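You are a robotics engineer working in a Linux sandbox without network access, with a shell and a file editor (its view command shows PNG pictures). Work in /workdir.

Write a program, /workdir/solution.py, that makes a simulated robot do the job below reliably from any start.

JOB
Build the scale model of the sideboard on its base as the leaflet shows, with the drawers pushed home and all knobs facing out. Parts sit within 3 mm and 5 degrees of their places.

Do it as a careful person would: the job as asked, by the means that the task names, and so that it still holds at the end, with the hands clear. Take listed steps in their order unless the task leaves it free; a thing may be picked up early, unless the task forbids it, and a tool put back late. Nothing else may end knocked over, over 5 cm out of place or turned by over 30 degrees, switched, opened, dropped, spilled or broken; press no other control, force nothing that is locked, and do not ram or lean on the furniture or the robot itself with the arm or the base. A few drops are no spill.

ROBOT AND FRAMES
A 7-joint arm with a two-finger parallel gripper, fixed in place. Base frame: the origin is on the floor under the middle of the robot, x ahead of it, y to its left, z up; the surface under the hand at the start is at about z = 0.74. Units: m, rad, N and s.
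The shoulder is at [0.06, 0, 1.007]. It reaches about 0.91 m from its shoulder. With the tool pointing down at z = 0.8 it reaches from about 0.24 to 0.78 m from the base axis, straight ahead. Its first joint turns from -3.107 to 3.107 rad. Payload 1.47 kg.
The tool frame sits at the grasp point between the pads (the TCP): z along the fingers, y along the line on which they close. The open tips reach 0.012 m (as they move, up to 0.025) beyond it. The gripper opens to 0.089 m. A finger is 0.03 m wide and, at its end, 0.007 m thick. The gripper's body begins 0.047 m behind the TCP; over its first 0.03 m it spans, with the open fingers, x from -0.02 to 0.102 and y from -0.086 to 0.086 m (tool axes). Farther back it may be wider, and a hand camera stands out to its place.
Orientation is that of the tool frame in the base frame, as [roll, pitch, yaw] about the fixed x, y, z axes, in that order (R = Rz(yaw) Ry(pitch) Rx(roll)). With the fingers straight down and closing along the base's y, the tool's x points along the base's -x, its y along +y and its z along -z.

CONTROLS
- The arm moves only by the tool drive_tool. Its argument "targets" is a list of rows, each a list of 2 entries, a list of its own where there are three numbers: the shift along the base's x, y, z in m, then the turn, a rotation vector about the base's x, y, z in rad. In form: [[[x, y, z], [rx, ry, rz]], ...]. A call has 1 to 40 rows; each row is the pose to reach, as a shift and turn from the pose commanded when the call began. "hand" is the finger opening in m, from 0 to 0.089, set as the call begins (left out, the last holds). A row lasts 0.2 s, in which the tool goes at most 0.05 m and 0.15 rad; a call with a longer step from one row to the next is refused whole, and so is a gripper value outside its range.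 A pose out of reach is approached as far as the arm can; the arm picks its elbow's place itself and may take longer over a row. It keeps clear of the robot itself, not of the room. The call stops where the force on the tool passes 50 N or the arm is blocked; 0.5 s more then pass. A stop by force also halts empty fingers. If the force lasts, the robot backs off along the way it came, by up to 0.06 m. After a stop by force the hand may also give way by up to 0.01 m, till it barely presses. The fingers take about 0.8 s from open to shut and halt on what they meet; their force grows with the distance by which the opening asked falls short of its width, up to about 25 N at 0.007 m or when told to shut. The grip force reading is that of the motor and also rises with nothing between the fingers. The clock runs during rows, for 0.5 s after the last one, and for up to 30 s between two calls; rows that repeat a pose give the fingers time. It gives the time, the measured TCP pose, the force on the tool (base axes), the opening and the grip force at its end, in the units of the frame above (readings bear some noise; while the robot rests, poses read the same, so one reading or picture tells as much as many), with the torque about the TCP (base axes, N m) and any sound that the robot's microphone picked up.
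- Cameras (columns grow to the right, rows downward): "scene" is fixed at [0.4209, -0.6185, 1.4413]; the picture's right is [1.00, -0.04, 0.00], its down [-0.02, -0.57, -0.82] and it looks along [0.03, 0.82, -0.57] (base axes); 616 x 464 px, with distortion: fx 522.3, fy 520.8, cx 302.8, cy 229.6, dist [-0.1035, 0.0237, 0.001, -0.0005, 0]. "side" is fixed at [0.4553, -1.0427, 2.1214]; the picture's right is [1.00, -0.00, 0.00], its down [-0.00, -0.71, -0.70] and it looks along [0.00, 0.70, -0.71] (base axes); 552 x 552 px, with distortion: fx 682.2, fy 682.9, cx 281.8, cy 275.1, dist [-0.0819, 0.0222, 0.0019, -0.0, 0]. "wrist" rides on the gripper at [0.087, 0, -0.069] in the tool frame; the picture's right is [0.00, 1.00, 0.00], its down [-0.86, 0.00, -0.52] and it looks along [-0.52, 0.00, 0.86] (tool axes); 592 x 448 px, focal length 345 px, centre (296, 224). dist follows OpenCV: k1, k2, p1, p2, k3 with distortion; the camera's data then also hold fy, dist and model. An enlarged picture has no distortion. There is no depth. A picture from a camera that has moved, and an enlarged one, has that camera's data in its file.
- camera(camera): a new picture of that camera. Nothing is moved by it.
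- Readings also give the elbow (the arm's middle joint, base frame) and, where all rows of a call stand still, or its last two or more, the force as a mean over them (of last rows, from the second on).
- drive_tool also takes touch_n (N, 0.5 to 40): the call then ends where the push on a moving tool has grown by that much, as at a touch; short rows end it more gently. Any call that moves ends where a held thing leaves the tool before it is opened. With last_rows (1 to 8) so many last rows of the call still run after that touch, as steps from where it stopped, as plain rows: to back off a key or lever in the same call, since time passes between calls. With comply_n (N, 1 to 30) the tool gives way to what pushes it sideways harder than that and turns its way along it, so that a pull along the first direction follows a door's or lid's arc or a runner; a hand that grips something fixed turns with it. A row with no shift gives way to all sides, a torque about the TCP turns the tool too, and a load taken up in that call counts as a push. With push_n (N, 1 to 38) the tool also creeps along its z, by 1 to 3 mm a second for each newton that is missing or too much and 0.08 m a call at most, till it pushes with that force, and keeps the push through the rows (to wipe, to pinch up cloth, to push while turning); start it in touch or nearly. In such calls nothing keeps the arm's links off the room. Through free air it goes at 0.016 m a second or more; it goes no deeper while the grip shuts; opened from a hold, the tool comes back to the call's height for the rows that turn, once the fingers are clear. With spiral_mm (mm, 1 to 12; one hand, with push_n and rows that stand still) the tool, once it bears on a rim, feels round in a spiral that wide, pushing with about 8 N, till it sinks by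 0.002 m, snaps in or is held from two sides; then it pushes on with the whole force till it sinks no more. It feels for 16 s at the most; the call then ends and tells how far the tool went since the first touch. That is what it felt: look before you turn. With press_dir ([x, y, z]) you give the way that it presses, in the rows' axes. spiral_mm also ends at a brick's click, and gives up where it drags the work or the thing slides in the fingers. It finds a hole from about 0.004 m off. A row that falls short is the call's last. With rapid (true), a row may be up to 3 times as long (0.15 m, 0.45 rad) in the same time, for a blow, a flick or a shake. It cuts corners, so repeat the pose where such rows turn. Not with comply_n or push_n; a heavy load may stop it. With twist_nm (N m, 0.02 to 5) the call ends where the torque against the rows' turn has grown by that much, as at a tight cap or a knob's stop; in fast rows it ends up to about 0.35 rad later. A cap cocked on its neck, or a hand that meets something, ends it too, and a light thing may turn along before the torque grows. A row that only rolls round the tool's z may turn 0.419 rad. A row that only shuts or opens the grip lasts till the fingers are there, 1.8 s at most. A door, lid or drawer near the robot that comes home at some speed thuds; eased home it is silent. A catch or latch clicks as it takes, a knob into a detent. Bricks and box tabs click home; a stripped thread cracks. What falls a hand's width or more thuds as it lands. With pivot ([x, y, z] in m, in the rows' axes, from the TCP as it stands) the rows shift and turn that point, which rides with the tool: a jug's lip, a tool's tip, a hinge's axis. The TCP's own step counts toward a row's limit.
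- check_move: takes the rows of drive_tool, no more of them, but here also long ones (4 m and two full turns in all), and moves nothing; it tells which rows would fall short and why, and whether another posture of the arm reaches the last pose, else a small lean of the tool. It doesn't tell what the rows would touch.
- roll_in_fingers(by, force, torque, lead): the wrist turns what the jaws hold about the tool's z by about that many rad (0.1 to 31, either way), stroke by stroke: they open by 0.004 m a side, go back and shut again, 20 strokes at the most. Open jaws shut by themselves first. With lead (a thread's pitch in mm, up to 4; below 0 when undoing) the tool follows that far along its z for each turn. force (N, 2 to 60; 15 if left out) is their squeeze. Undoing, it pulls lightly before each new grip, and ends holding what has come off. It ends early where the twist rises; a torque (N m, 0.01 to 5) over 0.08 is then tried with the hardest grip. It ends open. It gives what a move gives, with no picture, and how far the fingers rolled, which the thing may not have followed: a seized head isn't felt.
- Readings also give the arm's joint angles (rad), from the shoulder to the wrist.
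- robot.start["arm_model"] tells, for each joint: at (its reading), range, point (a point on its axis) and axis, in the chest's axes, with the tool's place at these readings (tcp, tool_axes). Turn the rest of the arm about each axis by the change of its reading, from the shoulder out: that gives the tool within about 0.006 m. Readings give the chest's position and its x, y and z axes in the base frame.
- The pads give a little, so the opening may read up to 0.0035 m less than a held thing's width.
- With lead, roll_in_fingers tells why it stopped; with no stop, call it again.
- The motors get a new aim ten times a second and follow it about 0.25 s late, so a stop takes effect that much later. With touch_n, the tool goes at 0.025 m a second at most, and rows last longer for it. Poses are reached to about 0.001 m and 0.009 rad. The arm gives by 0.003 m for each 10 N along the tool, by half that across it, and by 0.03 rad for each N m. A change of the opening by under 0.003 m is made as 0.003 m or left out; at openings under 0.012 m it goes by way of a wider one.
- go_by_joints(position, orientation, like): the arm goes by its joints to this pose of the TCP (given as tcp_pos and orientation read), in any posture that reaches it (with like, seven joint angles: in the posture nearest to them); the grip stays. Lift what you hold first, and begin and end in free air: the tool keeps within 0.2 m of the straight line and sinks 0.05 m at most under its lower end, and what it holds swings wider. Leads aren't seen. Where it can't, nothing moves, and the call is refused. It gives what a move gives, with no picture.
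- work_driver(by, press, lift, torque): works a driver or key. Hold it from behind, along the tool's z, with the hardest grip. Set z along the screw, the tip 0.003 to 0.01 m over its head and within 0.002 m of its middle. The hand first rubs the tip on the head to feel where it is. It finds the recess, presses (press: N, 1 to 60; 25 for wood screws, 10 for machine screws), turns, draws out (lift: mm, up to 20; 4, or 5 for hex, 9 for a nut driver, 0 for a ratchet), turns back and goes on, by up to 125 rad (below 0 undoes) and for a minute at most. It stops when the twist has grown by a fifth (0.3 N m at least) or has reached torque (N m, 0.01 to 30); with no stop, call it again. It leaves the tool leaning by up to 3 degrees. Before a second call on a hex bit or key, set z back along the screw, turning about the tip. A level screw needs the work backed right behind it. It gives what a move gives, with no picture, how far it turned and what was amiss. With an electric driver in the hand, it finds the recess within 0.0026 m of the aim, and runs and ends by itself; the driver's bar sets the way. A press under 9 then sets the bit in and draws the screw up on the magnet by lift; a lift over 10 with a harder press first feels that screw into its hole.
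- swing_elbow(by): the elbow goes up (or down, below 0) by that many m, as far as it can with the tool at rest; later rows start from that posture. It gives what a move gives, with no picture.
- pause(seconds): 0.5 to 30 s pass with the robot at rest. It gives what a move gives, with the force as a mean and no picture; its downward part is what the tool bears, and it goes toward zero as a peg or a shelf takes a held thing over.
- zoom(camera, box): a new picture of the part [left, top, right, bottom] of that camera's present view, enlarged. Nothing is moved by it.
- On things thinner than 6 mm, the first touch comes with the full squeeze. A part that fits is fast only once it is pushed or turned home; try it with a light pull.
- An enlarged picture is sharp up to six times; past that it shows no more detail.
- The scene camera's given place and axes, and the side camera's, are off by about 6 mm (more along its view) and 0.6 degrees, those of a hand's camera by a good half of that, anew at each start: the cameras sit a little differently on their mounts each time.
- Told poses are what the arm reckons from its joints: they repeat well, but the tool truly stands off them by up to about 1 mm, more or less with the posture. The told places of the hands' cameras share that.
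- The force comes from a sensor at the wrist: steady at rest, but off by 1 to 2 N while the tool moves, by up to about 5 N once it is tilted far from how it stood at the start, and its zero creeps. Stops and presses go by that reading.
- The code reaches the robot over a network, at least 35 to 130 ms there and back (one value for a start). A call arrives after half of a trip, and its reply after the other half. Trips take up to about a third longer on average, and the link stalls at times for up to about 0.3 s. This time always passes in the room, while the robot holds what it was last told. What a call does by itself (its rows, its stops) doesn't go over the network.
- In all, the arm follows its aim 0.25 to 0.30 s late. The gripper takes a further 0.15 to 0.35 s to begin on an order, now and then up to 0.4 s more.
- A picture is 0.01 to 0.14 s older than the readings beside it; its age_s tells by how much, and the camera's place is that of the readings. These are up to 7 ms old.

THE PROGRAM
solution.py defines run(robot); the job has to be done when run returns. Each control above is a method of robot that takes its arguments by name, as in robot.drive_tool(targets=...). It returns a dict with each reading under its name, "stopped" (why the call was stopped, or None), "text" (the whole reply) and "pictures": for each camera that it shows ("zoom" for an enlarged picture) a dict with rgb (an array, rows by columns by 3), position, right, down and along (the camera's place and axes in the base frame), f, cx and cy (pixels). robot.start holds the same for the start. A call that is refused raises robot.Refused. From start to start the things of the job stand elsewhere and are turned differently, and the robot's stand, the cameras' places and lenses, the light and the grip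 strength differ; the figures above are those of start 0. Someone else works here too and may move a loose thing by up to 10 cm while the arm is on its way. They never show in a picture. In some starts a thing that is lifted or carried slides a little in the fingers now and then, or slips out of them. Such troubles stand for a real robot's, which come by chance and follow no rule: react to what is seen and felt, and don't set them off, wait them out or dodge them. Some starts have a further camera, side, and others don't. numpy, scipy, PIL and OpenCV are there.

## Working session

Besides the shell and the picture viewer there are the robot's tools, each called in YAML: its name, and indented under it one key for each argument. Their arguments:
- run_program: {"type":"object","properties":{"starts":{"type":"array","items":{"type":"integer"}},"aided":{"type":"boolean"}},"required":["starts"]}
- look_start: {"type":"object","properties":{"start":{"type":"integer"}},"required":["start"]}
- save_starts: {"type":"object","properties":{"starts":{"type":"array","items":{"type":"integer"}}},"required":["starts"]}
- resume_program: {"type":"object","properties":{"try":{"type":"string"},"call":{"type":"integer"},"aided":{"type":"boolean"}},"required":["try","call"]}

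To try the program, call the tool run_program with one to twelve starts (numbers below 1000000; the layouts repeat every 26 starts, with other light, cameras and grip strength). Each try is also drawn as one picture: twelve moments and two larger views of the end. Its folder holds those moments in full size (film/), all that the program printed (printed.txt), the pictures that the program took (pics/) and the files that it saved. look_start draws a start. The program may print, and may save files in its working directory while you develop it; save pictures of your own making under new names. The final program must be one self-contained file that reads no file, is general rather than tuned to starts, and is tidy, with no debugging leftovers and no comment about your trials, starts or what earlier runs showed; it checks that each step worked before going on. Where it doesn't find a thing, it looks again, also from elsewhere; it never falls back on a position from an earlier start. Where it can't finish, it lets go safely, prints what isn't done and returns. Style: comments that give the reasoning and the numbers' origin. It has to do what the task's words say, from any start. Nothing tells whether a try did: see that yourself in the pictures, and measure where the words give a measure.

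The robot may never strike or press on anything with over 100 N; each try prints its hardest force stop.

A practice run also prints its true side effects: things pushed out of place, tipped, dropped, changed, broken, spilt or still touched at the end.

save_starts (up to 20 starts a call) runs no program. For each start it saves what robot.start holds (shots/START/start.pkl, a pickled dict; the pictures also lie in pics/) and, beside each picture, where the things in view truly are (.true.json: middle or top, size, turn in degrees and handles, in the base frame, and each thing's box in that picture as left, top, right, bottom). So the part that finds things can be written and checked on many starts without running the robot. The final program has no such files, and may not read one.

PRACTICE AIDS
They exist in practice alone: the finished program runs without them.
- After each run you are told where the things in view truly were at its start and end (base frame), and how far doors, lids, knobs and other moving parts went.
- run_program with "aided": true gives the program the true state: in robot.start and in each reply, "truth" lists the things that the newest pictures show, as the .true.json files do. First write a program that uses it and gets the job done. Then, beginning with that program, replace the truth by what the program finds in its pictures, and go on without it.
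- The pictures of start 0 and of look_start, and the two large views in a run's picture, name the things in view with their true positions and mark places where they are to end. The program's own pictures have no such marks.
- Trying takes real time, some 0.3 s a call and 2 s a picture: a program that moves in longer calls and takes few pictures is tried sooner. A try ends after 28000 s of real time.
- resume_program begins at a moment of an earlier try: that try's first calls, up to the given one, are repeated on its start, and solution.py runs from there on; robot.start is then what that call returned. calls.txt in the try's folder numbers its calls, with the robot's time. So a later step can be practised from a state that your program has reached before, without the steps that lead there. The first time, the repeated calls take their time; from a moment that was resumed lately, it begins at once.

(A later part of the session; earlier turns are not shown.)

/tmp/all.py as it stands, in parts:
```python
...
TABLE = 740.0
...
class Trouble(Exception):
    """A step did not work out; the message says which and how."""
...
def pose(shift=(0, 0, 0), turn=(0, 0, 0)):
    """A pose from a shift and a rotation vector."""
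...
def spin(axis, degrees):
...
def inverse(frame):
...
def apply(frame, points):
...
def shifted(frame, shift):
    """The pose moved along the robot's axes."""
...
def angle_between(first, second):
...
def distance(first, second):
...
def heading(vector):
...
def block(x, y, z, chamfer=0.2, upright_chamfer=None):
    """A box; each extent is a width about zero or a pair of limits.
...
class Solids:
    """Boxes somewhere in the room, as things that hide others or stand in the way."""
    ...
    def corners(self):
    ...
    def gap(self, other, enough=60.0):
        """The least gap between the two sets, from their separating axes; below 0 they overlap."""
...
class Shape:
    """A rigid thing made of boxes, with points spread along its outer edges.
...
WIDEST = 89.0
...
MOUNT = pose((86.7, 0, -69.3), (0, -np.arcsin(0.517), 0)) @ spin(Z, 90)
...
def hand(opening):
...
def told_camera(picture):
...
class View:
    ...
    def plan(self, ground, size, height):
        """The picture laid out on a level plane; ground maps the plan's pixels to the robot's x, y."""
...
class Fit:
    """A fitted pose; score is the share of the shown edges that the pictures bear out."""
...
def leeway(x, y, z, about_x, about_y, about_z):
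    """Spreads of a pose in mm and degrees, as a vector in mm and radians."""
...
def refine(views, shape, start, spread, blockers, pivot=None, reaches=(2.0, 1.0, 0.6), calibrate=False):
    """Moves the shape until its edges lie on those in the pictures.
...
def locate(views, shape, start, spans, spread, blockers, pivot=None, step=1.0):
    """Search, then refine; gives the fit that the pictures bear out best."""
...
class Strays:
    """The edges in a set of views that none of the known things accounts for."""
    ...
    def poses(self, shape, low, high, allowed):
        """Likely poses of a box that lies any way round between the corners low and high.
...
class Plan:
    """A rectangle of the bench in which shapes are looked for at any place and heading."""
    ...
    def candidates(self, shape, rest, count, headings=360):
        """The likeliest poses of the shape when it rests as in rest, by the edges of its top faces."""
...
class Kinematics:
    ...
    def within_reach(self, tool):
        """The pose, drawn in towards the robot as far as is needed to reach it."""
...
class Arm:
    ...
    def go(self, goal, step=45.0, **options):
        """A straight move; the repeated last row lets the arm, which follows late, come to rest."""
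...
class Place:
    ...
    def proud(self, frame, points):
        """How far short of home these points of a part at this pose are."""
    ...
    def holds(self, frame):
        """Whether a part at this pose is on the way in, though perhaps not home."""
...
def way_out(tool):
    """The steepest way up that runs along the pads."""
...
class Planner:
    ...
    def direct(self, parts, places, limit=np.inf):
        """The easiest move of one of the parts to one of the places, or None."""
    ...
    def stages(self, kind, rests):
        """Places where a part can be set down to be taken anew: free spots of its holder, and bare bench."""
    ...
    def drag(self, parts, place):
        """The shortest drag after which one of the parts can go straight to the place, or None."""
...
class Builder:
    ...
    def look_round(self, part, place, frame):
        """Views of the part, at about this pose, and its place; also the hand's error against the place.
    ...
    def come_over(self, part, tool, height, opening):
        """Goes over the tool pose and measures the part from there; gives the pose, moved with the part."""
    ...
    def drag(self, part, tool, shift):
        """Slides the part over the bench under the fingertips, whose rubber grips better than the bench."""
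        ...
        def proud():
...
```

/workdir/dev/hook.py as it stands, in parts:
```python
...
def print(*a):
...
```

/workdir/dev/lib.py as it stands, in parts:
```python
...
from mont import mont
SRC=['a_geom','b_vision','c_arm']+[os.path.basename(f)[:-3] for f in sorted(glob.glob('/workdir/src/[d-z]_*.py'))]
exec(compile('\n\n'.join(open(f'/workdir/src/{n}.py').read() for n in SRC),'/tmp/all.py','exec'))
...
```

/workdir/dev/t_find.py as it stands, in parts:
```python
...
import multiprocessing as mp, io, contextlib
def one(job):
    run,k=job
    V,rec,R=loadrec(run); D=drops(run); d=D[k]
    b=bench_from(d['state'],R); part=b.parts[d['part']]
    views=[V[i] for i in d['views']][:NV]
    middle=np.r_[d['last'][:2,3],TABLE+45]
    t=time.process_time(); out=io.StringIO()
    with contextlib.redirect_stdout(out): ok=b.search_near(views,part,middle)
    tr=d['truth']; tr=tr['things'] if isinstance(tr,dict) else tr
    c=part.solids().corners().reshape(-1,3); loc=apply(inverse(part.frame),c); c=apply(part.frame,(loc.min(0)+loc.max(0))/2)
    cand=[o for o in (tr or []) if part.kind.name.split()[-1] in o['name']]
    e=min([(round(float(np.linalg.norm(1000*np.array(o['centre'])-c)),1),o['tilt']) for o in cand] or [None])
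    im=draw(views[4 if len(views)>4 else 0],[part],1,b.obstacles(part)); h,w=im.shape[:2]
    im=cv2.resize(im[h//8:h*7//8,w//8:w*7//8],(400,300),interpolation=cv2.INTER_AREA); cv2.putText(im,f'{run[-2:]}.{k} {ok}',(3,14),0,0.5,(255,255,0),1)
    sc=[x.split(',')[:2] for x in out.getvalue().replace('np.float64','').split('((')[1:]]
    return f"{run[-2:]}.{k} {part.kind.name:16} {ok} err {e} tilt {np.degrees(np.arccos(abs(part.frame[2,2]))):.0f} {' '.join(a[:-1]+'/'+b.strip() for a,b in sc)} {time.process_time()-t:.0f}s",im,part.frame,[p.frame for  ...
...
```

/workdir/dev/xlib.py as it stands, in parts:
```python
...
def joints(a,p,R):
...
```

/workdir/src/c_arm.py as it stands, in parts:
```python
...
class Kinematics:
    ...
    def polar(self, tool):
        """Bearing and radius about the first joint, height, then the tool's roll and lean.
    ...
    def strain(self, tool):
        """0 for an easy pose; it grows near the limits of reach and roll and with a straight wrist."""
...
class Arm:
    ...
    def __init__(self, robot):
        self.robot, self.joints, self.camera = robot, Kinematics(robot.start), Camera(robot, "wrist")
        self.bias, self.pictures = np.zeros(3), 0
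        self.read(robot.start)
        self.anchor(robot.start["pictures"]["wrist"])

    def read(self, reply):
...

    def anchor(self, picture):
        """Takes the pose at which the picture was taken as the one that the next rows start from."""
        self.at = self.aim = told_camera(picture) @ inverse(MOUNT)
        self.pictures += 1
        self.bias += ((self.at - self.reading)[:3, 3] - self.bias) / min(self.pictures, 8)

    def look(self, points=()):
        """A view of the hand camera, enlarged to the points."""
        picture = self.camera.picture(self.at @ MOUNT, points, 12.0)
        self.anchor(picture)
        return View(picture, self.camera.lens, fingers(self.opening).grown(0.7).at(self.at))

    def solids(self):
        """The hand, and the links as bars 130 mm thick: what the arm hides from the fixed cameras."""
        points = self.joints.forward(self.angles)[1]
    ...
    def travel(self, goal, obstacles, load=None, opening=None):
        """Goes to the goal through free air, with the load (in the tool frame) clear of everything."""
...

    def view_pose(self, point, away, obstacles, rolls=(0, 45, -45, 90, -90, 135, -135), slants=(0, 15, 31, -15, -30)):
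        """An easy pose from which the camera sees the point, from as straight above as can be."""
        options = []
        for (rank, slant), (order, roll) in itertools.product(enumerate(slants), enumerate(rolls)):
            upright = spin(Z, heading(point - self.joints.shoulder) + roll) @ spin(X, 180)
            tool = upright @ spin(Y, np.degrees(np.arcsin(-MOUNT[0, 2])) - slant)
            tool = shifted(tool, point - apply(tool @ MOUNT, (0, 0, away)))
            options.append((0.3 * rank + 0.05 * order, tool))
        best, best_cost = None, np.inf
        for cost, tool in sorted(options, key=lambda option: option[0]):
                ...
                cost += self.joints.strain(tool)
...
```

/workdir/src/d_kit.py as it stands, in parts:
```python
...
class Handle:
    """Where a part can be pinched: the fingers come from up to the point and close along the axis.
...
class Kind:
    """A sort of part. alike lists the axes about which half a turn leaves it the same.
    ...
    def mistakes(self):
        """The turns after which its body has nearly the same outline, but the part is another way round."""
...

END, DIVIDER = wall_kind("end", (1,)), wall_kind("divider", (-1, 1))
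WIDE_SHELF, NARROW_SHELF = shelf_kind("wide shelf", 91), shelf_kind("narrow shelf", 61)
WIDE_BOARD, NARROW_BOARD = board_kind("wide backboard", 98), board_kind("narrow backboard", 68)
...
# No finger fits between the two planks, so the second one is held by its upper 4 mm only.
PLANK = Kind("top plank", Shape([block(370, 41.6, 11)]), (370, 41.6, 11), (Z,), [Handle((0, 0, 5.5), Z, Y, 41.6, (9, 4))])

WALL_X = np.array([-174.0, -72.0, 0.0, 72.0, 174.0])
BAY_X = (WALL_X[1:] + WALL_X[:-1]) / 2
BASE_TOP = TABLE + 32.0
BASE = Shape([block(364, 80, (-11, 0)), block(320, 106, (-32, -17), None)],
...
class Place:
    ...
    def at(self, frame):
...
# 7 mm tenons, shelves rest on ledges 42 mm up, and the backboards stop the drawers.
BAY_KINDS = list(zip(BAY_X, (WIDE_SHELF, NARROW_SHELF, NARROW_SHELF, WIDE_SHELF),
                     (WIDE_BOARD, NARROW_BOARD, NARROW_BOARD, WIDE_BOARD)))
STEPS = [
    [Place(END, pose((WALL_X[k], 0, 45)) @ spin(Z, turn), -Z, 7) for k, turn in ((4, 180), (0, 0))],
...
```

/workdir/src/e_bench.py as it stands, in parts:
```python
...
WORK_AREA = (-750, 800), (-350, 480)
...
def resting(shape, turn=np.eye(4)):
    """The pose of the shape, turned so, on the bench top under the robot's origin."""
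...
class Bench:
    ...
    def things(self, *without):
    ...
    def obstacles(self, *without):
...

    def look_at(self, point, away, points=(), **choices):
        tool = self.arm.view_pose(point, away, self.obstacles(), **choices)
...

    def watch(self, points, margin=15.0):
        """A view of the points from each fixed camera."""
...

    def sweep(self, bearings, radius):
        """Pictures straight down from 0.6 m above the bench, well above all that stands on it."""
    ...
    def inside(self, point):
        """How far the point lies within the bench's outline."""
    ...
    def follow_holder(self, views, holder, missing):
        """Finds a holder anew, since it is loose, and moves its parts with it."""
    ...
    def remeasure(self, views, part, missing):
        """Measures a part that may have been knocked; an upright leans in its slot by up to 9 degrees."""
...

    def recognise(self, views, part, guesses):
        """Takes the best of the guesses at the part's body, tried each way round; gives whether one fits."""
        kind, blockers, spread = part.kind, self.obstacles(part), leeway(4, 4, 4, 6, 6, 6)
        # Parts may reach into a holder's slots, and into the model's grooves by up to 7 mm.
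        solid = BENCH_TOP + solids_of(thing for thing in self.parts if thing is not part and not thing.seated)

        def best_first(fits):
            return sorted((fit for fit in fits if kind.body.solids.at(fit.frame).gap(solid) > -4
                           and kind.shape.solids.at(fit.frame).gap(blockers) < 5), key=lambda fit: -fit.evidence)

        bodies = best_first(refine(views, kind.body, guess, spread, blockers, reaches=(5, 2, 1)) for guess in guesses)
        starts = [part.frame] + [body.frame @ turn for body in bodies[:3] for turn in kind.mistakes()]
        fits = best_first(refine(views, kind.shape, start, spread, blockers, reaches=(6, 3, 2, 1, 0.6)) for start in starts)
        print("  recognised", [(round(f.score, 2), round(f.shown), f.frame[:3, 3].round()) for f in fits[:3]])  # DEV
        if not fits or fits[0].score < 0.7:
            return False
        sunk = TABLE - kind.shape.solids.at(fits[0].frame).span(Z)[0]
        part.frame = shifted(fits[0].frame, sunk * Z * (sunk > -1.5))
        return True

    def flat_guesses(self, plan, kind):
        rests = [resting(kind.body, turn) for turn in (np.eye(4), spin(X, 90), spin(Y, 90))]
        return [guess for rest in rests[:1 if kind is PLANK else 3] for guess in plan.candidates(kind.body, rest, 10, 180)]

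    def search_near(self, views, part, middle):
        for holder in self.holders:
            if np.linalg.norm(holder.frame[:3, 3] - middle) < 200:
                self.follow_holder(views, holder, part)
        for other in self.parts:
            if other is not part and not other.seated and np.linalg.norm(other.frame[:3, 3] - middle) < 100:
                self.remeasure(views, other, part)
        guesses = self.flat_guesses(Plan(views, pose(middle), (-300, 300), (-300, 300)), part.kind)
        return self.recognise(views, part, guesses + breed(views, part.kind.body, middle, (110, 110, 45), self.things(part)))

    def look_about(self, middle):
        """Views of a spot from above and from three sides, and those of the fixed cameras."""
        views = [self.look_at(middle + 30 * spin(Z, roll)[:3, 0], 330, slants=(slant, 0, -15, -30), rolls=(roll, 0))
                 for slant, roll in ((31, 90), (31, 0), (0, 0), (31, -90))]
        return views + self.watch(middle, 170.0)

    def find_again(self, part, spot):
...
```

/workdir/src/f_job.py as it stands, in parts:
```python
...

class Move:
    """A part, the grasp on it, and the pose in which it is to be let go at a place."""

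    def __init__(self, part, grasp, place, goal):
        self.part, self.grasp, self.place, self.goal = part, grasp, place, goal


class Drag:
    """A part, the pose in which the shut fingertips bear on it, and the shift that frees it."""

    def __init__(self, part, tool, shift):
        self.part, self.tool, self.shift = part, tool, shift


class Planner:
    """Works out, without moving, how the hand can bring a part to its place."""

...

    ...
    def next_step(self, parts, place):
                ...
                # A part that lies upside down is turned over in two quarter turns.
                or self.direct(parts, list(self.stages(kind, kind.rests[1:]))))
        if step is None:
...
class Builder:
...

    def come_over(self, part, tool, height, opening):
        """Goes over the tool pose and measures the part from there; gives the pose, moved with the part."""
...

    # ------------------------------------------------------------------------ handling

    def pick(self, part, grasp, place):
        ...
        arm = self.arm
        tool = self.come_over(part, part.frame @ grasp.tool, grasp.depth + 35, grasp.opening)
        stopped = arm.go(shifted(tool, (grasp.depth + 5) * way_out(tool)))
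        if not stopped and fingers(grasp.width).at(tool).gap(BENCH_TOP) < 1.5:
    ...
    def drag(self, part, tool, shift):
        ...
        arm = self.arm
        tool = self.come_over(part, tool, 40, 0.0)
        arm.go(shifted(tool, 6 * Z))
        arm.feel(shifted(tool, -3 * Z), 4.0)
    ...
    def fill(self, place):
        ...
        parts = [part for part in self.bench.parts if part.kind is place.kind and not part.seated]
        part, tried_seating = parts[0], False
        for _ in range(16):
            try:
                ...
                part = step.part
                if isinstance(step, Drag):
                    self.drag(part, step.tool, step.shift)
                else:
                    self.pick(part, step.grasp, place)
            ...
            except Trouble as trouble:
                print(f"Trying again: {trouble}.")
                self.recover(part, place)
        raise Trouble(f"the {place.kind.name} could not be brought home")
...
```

View /workdir/v/a.png

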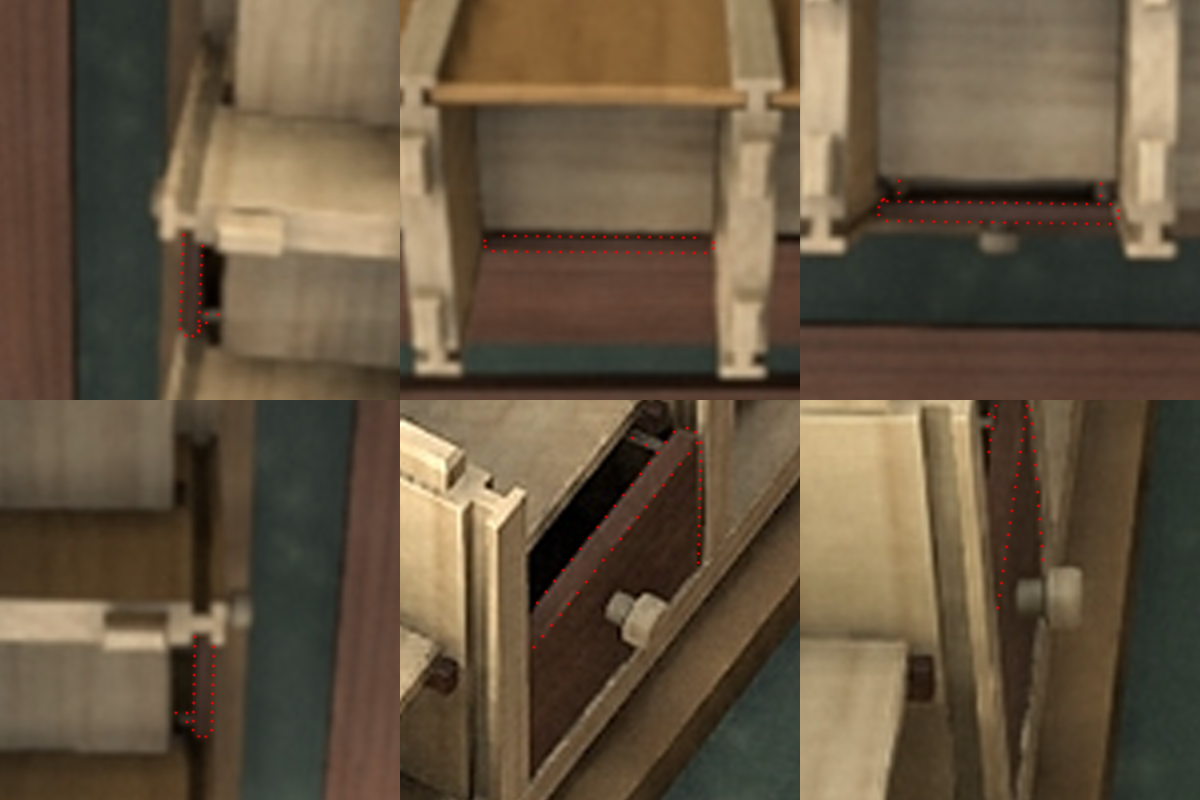

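```bash
cd /workdir && python3 - <<'E'
def sub(f,a,b,n=1):
    s=open(f).read(); assert s.count(a)>=1,(f,a); open(f,'w').write(s.replace(a,b,n))
def between(f,a,b,new):
    s=open(f).read(); i=s.index(a); j=s.index(b,i) if b else len(s); open(f,'w').write(s[:i]+new+s[j:])
C='src/c_arm.py'
sub(C,'''        self.bias, self.pictures = np.zeros(3), 0
''','''        # The reading has 0.15 mm of noise; its offset may be 0.7 mm and the mount's 3 mm.
        self.bias, self.normal, self.right = np.zeros(3), np.diag(np.repeat([0.15 / 0.7, 0.15 / 3], 3) ** 2), np.zeros(6)
''')
between(C,'    def anchor(','    def look(','''    def anchor(self, picture):
        """Takes the pose at which the picture was taken as the one that the next rows start from.

        The reading's offset stays put in the room and the mount's turns with the tool, so least
        squares over all pictures tell them apart.
        """
        tool = told_camera(picture) @ inverse(MOUNT)
        rows = np.c_[np.eye(3), tool[:3, :3]]
        self.normal += rows.T @ rows
        self.right += rows.T @ (tool - self.reading)[:3, 3]
        self.bias, mount = np.linalg.solve(self.normal, self.right).reshape(2, 3)
        self.at = self.aim = tool @ pose(-mount)

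''')
between(C,'    def view_pose(',None,'''    def view_poses(self, point, away, obstacles, rolls=(0, 45, -45, 90, -90, 135, -135), slants=(0, 15, 31, -15, -30)):
        """Poses from which the camera sees the point; the easy ones, and those listed early, first."""
        options = []
        for (rank, slant), (order, roll) in itertools.product(enumerate(slants), enumerate(rolls)):
            upright = spin(Z, heading(point - self.joints.shoulder) + roll) @ spin(X, 180)
            tool = upright @ spin(Y, np.degrees(np.arcsin(-MOUNT[0, 2])) - slant)
            tool = shifted(tool, point - apply(tool @ MOUNT, (0, 0, away)))
            if hand(WIDEST).at(tool).gap(obstacles) > 20:
                options.append((0.3 * rank + 0.05 * order + self.joints.strain(tool), tool))
        tools = [tool for cost, tool in sorted(options, key=lambda option: option[0]) if cost < np.inf]
        if not tools:
            raise Trouble("the camera cannot get over the spot")
        return tools
''')
D='src/d_kit.py'
sub(D,'''PLANK = Kind("top plank", Shape([block(370, 41.6, 11)]), (370, 41.6, 11), (Z,), [Handle((0, 0, 5.5), Z, Y, 41.6, (9, 4))])

WALL_X = np.array([-174.0, -72.0, 0.0, 72.0, 174.0])
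BAY_X = (WALL_X[1:] + WALL_X[:-1]) / 2
''','''PLANK = Kind("top plank", Shape([block(370, 41.6, 11)], [block((x - 3.25, x + 3.25), 14.5, (-5.5, 2)) for x in WALL_X]),
             (370, 41.6, 11), (Z,), [Handle((0, 0, 5.5), Z, Y, 41.6, (9, 4))])

''')
sub(D,'''END, DIVIDER = wall_kind''','''WALL_X = np.array([-174.0, -72.0, 0.0, 72.0, 174.0])
BAY_X = (WALL_X[1:] + WALL_X[:-1]) / 2
END, DIVIDER = wall_kind''')
between(D,'BAY_KINDS = ','STEPS = [','''BAYS = [(BAY_X[k], WIDE_SHELF, WIDE_BOARD) for k in (0, 3)] + [(BAY_X[k], NARROW_SHELF, NARROW_BOARD) for k in (1, 2)]
''')
sub(D,'BAY_KINDS','BAYS',9)
E_='src/e_bench.py'
between(E_,'    def look_at(','    def watch(','''    def move_to_view(self, point, away, **choices):
        self.arm.travel(self.arm.view_poses(point, away, self.obstacles(), **choices)[0], self.obstacles(), opening=WIDEST)

    def look_at(self, point, away, points=(), **choices):
        self.move_to_view(point, away, **choices)
        return self.arm.look(points)

''')
between(E_,'    def recognise(',None,'''    def recognise(self, views, part, guesses):
        """Takes the best of the guesses at the part's body, tried each way round; gives whether one fits."""
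        kind, blockers, spread = part.kind, self.obstacles(part), leeway(4, 4, 4, 6, 6, 6)
        # A part may stand in a holder's slot, and reach 3.4 mm into the model's grooves.
        solid = self.obstacles(part, *self.holders)

        def best_first(fits, overlap):
            # A few edges fit by chance almost anywhere; a part in the open shows 40 or more in each view.
            return sorted((fit for fit in fits if fit.shown > 20 * len(views)
                           and kind.body.solids.at(fit.frame).gap(solid) > -overlap
                           and kind.shape.solids.at(fit.frame).gap(blockers) < 5), key=lambda fit: -fit.evidence)

        bodies = best_first((refine(views, kind.body, guess, spread, blockers, reaches=(5, 2, 1))
                             for guess in [part.frame, *guesses]), 9.0)
        fits = best_first((refine(views, kind.shape, body.frame @ turn, spread, blockers, reaches=(6, 3, 2, 1, 0.6))
                           for body in bodies[:3] for turn in kind.mistakes()), 5.0)
        stay = refine(views, kind.shape, part.frame, spread / 4, blockers)
        best = max(fits + [stay], key=lambda fit: fit.evidence)
        print("  recognised", [(round(float(f.score), 2), round(f.shown), f.frame[:3, 3].round().tolist()) for f in [stay] + fits[:3]])  # DEV
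        if best.score < 0.7:
            return False
        sunk = TABLE - kind.shape.solids.at(best.frame).span(Z)[0]
        part.frame = shifted(best.frame, sunk * Z * (sunk > -1.5))
        return True

    def flat_guesses(self, plan, kind):
        rests = [resting(kind.body, turn) for turn in (np.eye(4), spin(X, 90), spin(Y, 90))]
        return [guess for rest in rests[:1 if kind is PLANK else 3] for guess in plan.candidates(kind.body, rest, 10, 180)]

    def search_near(self, views, part, middle):
        """Brings the things round the middle up to date, then looks for the part among the edges that are left."""
        for holder in self.holders:
            if np.linalg.norm(holder.frame[:3, 3] - middle) < 200:
                self.follow_holder(views, holder, part)
        for other in self.parts:
            if other is not part and not other.seated and np.linalg.norm(other.frame[:3, 3] - middle) < 100:
                self.remeasure(views, other, part)
        body, solid, strays = part.kind.body, self.obstacles(part, *self.holders), Strays(views, middle, self.things(part))

        def allowed(frame):
            return self.inside(frame[:3, 3]) > 0 and body.solids.at(frame).gap(solid, 0.0) > -6

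        guesses = self.flat_guesses(Plan(views, pose(middle), (-300, 300), (-300, 300)), part.kind)
        for span in (70, 150):
            guesses += strays.poses(body, middle - (span, span, 45), middle + (span, span, 75), allowed)[:8]
        return self.recognise(views, part, guesses)

    def look_about(self, middle):
        """Six views of a spot from places far apart, and those of the fixed cameras."""
        arm = self.arm
        tools = arm.view_poses(middle, 300, self.obstacles())
        chosen, views = tools[:1], []
        while len(chosen) < min(6, len(tools)):
            chosen.append(max(tools, key=lambda tool: min(distance(tool @ MOUNT, other @ MOUNT) for other in chosen)))
        for tool in sorted(chosen, key=lambda tool: arm.joints.polar(tool)[3]):
            arm.travel(tool, self.obstacles(), opening=WIDEST)
            # The arm may hide the spot from the fixed cameras, so they look at the start and at the end.
            views += [arm.look()] + (self.watch(middle, 170.0) if not views else [])
        return views + self.watch(middle, 170.0)

    def find_again(self, part, spot):
        """Looks for a part that has fallen or been moved: round the spot first, then all over the bench."""
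        for radius in (560, 420, 640, None):
            over_base = self.base.solids().gap(Solids(np.eye(3), spot, (0, 0, 500))) < 0
            middle = np.r_[spot[:2], 45 + (BASE_TOP if over_base else TABLE)]
            if self.search_near(self.look_about(middle), part, middle):
                return
            if radius:
                views = self.sweep(range(-84, 109, 16), radius)
                self.recognise(views, part, self.flat_guesses(Plan(views, self.base.frame, *WORK_AREA), part.kind))
                spot = part.frame[:3, 3]
        raise Trouble(f"a {part.kind.name} is lost")
''')
E
grep -n "20 \* len(views)" src/e_bench.py
```

```text
267:            return sorted((fit for fit in fits if fit.shown > 20 * len(views)
```

```bash
cd /workdir && cat > dev/ed.py <<'E'
def sub(f,a,b,n=1):
    s=open(f).read(); assert s.count(a)>=1,(f,a); open(f,'w').write(s.replace(a,b,n))
def between(f,a,b,new):
    s=open(f).read(); i=s.index(a); j=s.index(b,i) if b else len(s); open(f,'w').write(s[:i]+new+s[j:])
A,B,C,D,E_,F=['src/'+n+'.py' for n in ('a_geom','b_vision','c_arm','d_kit','e_bench','f_job')]
E
python3 - <<'E'
from dev.ed import *
sub(E_,'''            # A few edges fit by chance almost anywhere; a part in the open shows 40 or more in each view.
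            return sorted((fit for fit in fits if fit.shown > 20 * len(views)
                           and kind.body.solids.at(fit.frame).gap(solid) > -overlap
''','''            return sorted((fit for fit in fits if kind.body.solids.at(fit.frame).gap(solid) > -overlap
''')
sub(E_,'''        best = max(fits + [stay], key=lambda fit: fit.evidence)
''','''        # A few edges fit by chance almost anywhere, so a new pose needs about a whole view's worth.
        best = max([stay] + [fit for fit in fits if fit.evidence > 35], key=lambda fit: fit.evidence)
''')
between(F,'class Move:','class Planner:','''class Move:
    """A part, the grasp on it, and the pose in which it is to be let go at a place."""

    def __init__(self, part, grasp, place, goal):
        self.part, self.grasp, self.place, self.goal = part, grasp, place, goal
        self.tool, self.opening, self.depth = grasp.tool, grasp.opening, grasp.depth


class Drag:
    """A part, the tool's pose on it as the shut fingertips bear on it, and the shift that frees it."""

    def __init__(self, part, tool, shift):
        self.part, self.tool, self.shift, self.opening, self.depth = part, inverse(part.frame) @ tool, shift, 0.0, 5.0


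''')
between(F,'    def come_over(','    # ------------------------------------------------------------------------ handling','''    def come_over(self, step):
        """Goes over the step's part and measures it from there; gives whether it lies as was planned for."""
        arm, part, before = self.arm, step.part, step.part.frame
        tool = before @ step.tool
        hover = arm.joints.within_reach(shifted(tool, (step.depth + 35) * way_out(tool)))
        stations = [hover]
        if part.kind is PLANK:
            # Its ends are out of sight from the middle.
            stations.insert(0, arm.joints.within_reach(shifted(hover, 150 * hover[:3, 0] * (1, 1, 0) + 70 * Z)))
        views = []
        for station in stations:
            arm.travel(station, self.bench.obstacles(), opening=step.opening)
            views.append(arm.look(part.solids().corners()))
        # One view tells height and tilt less well than they are known, so at first these are held.
        fit = Fit(before)
        for span, turn, slack, grid in ((6, 4, 1, 1.0), (6, 4, 3, 1.0), (20, 15, 2, 2.0)):
            if fit.score < 0.8:
                found = locate(views, part.shape, before, leeway(span, span, 0, 0, 0, turn),
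                               leeway(2, 2, 0.4 * slack, 0.5 * slack, 0.5 * slack, 1.5), self.bench.obstacles(part), step=grid)
                fit = found if found.score > fit.score + 0.05 else fit
        if fit.score < 0.7:
            raise Trouble(f"the {part.kind.name} is not where it was")
        part.frame = fit.frame
        return distance(part.frame, before) < 4 and angle_between(part.frame, before) < 3

    def look_at_seat(self, part, place):
        """Measures a part that has been let go at its place; if the hand hides it, also from the front."""
        arm, views, along = self.arm, [], np.abs(place.way @ place.frame[:3, :3])
        arm.go(arm.joints.within_reach(shifted(arm.aim, 30 * Z)), hand=max(arm.opening, 50.0) / 1000)
        for rolls in (None, (135, -135), (-135, 135)):
            if rolls:
                self.bench.move_to_view(place.frame[:3, 3], 260, rolls=(*rolls, 90, -90, 0), slants=(31, 15))
            views += self.look_round(part, place, place.frame)[0]
            fit = locate(views, part.shape, place.frame, leeway(*(2 + 11 * along), 0, 1.2, 0), leeway(*(1 + along), 1, 1, 1),
                         self.bench.obstacles(part), place.frame)
            print(f"  seated: {apply(inverse(place.frame), fit.frame[:3, 3]).round(1)} {angle_between(fit.frame, place.frame):.1f} {fit.score:.2f}/{fit.shown:.0f} proud {place.proud(fit.frame, part.shape.points).max():.1f}")  # DEV
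            if fit.score > 0.7 and fit.shown > 45:
                break
        if fit.score < 0.6 or not place.holds(fit.frame):
            raise Trouble(f"the {part.kind.name} is not in its place")
        part.frame = fit.frame

''')
sub(F,'''        tool = self.come_over(part, part.frame @ grasp.tool, grasp.depth + 35, grasp.opening)
''','''        tool = part.frame @ grasp.tool
''')
sub(F,'''        tool = self.come_over(part, tool, 40, 0.0)
''','')
sub(F,'''                if isinstance(step, Drag):
                    self.drag(part, step.tool, step.shift)
''','''                if not self.come_over(step):
                    continue
                if isinstance(step, Drag):
                    self.drag(part, part.frame @ step.tool, step.shift)
''')
sub(F,'''        part, tried_seating = parts[0], False
''','''        part, tried_seating, troubles = parts[0], False, []
''')
sub(F,'''                print(f"Trying again: {trouble}.")
''','''                troubles.append(str(trouble))
                if troubles.count(str(trouble)) > 4:
                    raise
                print(f"Trying again: {trouble}.")
''')
sub(F,'''                or self.direct(parts, list(self.stages(kind, kind.rests[1:]))))''','''                or self.direct([part for part in parts if part.frame[2, 2] < -0.5], list(self.stages(kind, kind.rests[1:]))))''')
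E
sed -i 's/def one(job):/def one(job):\n    from dev.t15 import prep/' dev/t_find.py; export OMP_NUM_THREADS=1 OPENBLAS_NUM_THREADS=1; time python3 -m dev.t_find 014_start26 014_start28 014_start29 014_start31 2>&1 | cut -c1-150
```

```text
26.0 divider          True err (1.6, 31) tilt 31  27s
26.1 divider          True err (1.6, 2) tilt 2  25s
26.2 narrow backboard True err (2.0, 28) tilt 27  27s
26.3 door             True err None tilt 0  32s
26.4 wide shelf       True err (1.9, 0) tilt 1  23s
26.5 narrow shelf     True err (1.2, 0) tilt 0  22s
26.6 drawer           True err (1.6, 0) tilt 0  30s
26.7 drawer           True err (1.7, 0) tilt 0  29s
28.0 end              True err (1.9, 23) tilt 23  32s
28.1 end              True err (1.8, 18) tilt 18  34s
28.2 wide backboard   True err (1.6, 0) tilt 0  26s
28.3 wide shelf       True err (1.9, 0) tilt 0  24s
28.4 narrow shelf     True err (1.7, 0) tilt 0  23s
28.5 drawer           True err (1.0, 0) tilt 0  32s
28.6 drawer           True err (1.1, 0) tilt 0  31s
29.0 end              True err (1.0, 32) tilt 32  33s
29.1 end              True err (1.8, 8) tilt 8  36s
29.2 door             True err None tilt 0  33s
29.3 narrow backboard True err (1.9, 2) tilt 2  24s
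29.4 wide shelf       True err (1.7, 0) tilt 0  21s
29.5 narrow shelf     True err (1.6, 0) tilt 1  21s
29.6 drawer           True err (1.4, 0) tilt 0  30s
29.7 drawer           True err (1.6, 0) tilt 0  31s
31.0 end              True err (0.9, 17) tilt 17  36s
31.1 end              False err (25.0, 38) tilt 3  34s
31.2 door             True err None tilt 12  36s
31.3 wide backboard   True err (0.5, 34) tilt 34  27s
31.4 narrow shelf     True err (1.1, 0) tilt 0  24s
31.5 drawer           True err (0.8, 0) tilt 0  32s
real	7m9.004s
user	13m29.223s
sys	0m25.730s
```

```bash
cd /workdir; wc -l src/*.py dev/*.py
```

```text
   247 src/a_geom.py
   384 src/b_vision.py
   285 src/c_arm.py
   205 src/d_kit.py
   329 src/e_bench.py
   432 src/f_job.py
    26 dev/cal1.py
    35 dev/cal2.py
    42 dev/cal3.py
    34 dev/drop.py
    14 dev/dropview.py
    30 dev/e1.py
     5 dev/ed.py
    29 dev/exp.py
    96 dev/hook.py
    30 dev/lib.py
    37 dev/rec.py
    33 dev/rect.py
     6 dev/show.py
    13 dev/state.py
    10 dev/survey_collect.py
     9 dev/t1.py
    10 dev/t10.py
    11 dev/t11.py
    21 dev/t12.py
     8 dev/t13.py
    20 dev/t14.py
    45 dev/t15.py
    16 dev/t16.py
    11 dev/t17.py
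    14 dev/t18.py
    14 dev/t2.py
    26 dev/t3.py
    20 dev/t4.py
    34 dev/t5.py
    22 dev/t6.py
    13 dev/t7.py
    23 dev/t8.py
    16 dev/t9.py
    27 dev/t_find.py
    29 dev/t_plan.py
    16 dev/x_hand.py
   102 dev/xlib.py
  2829 total
```

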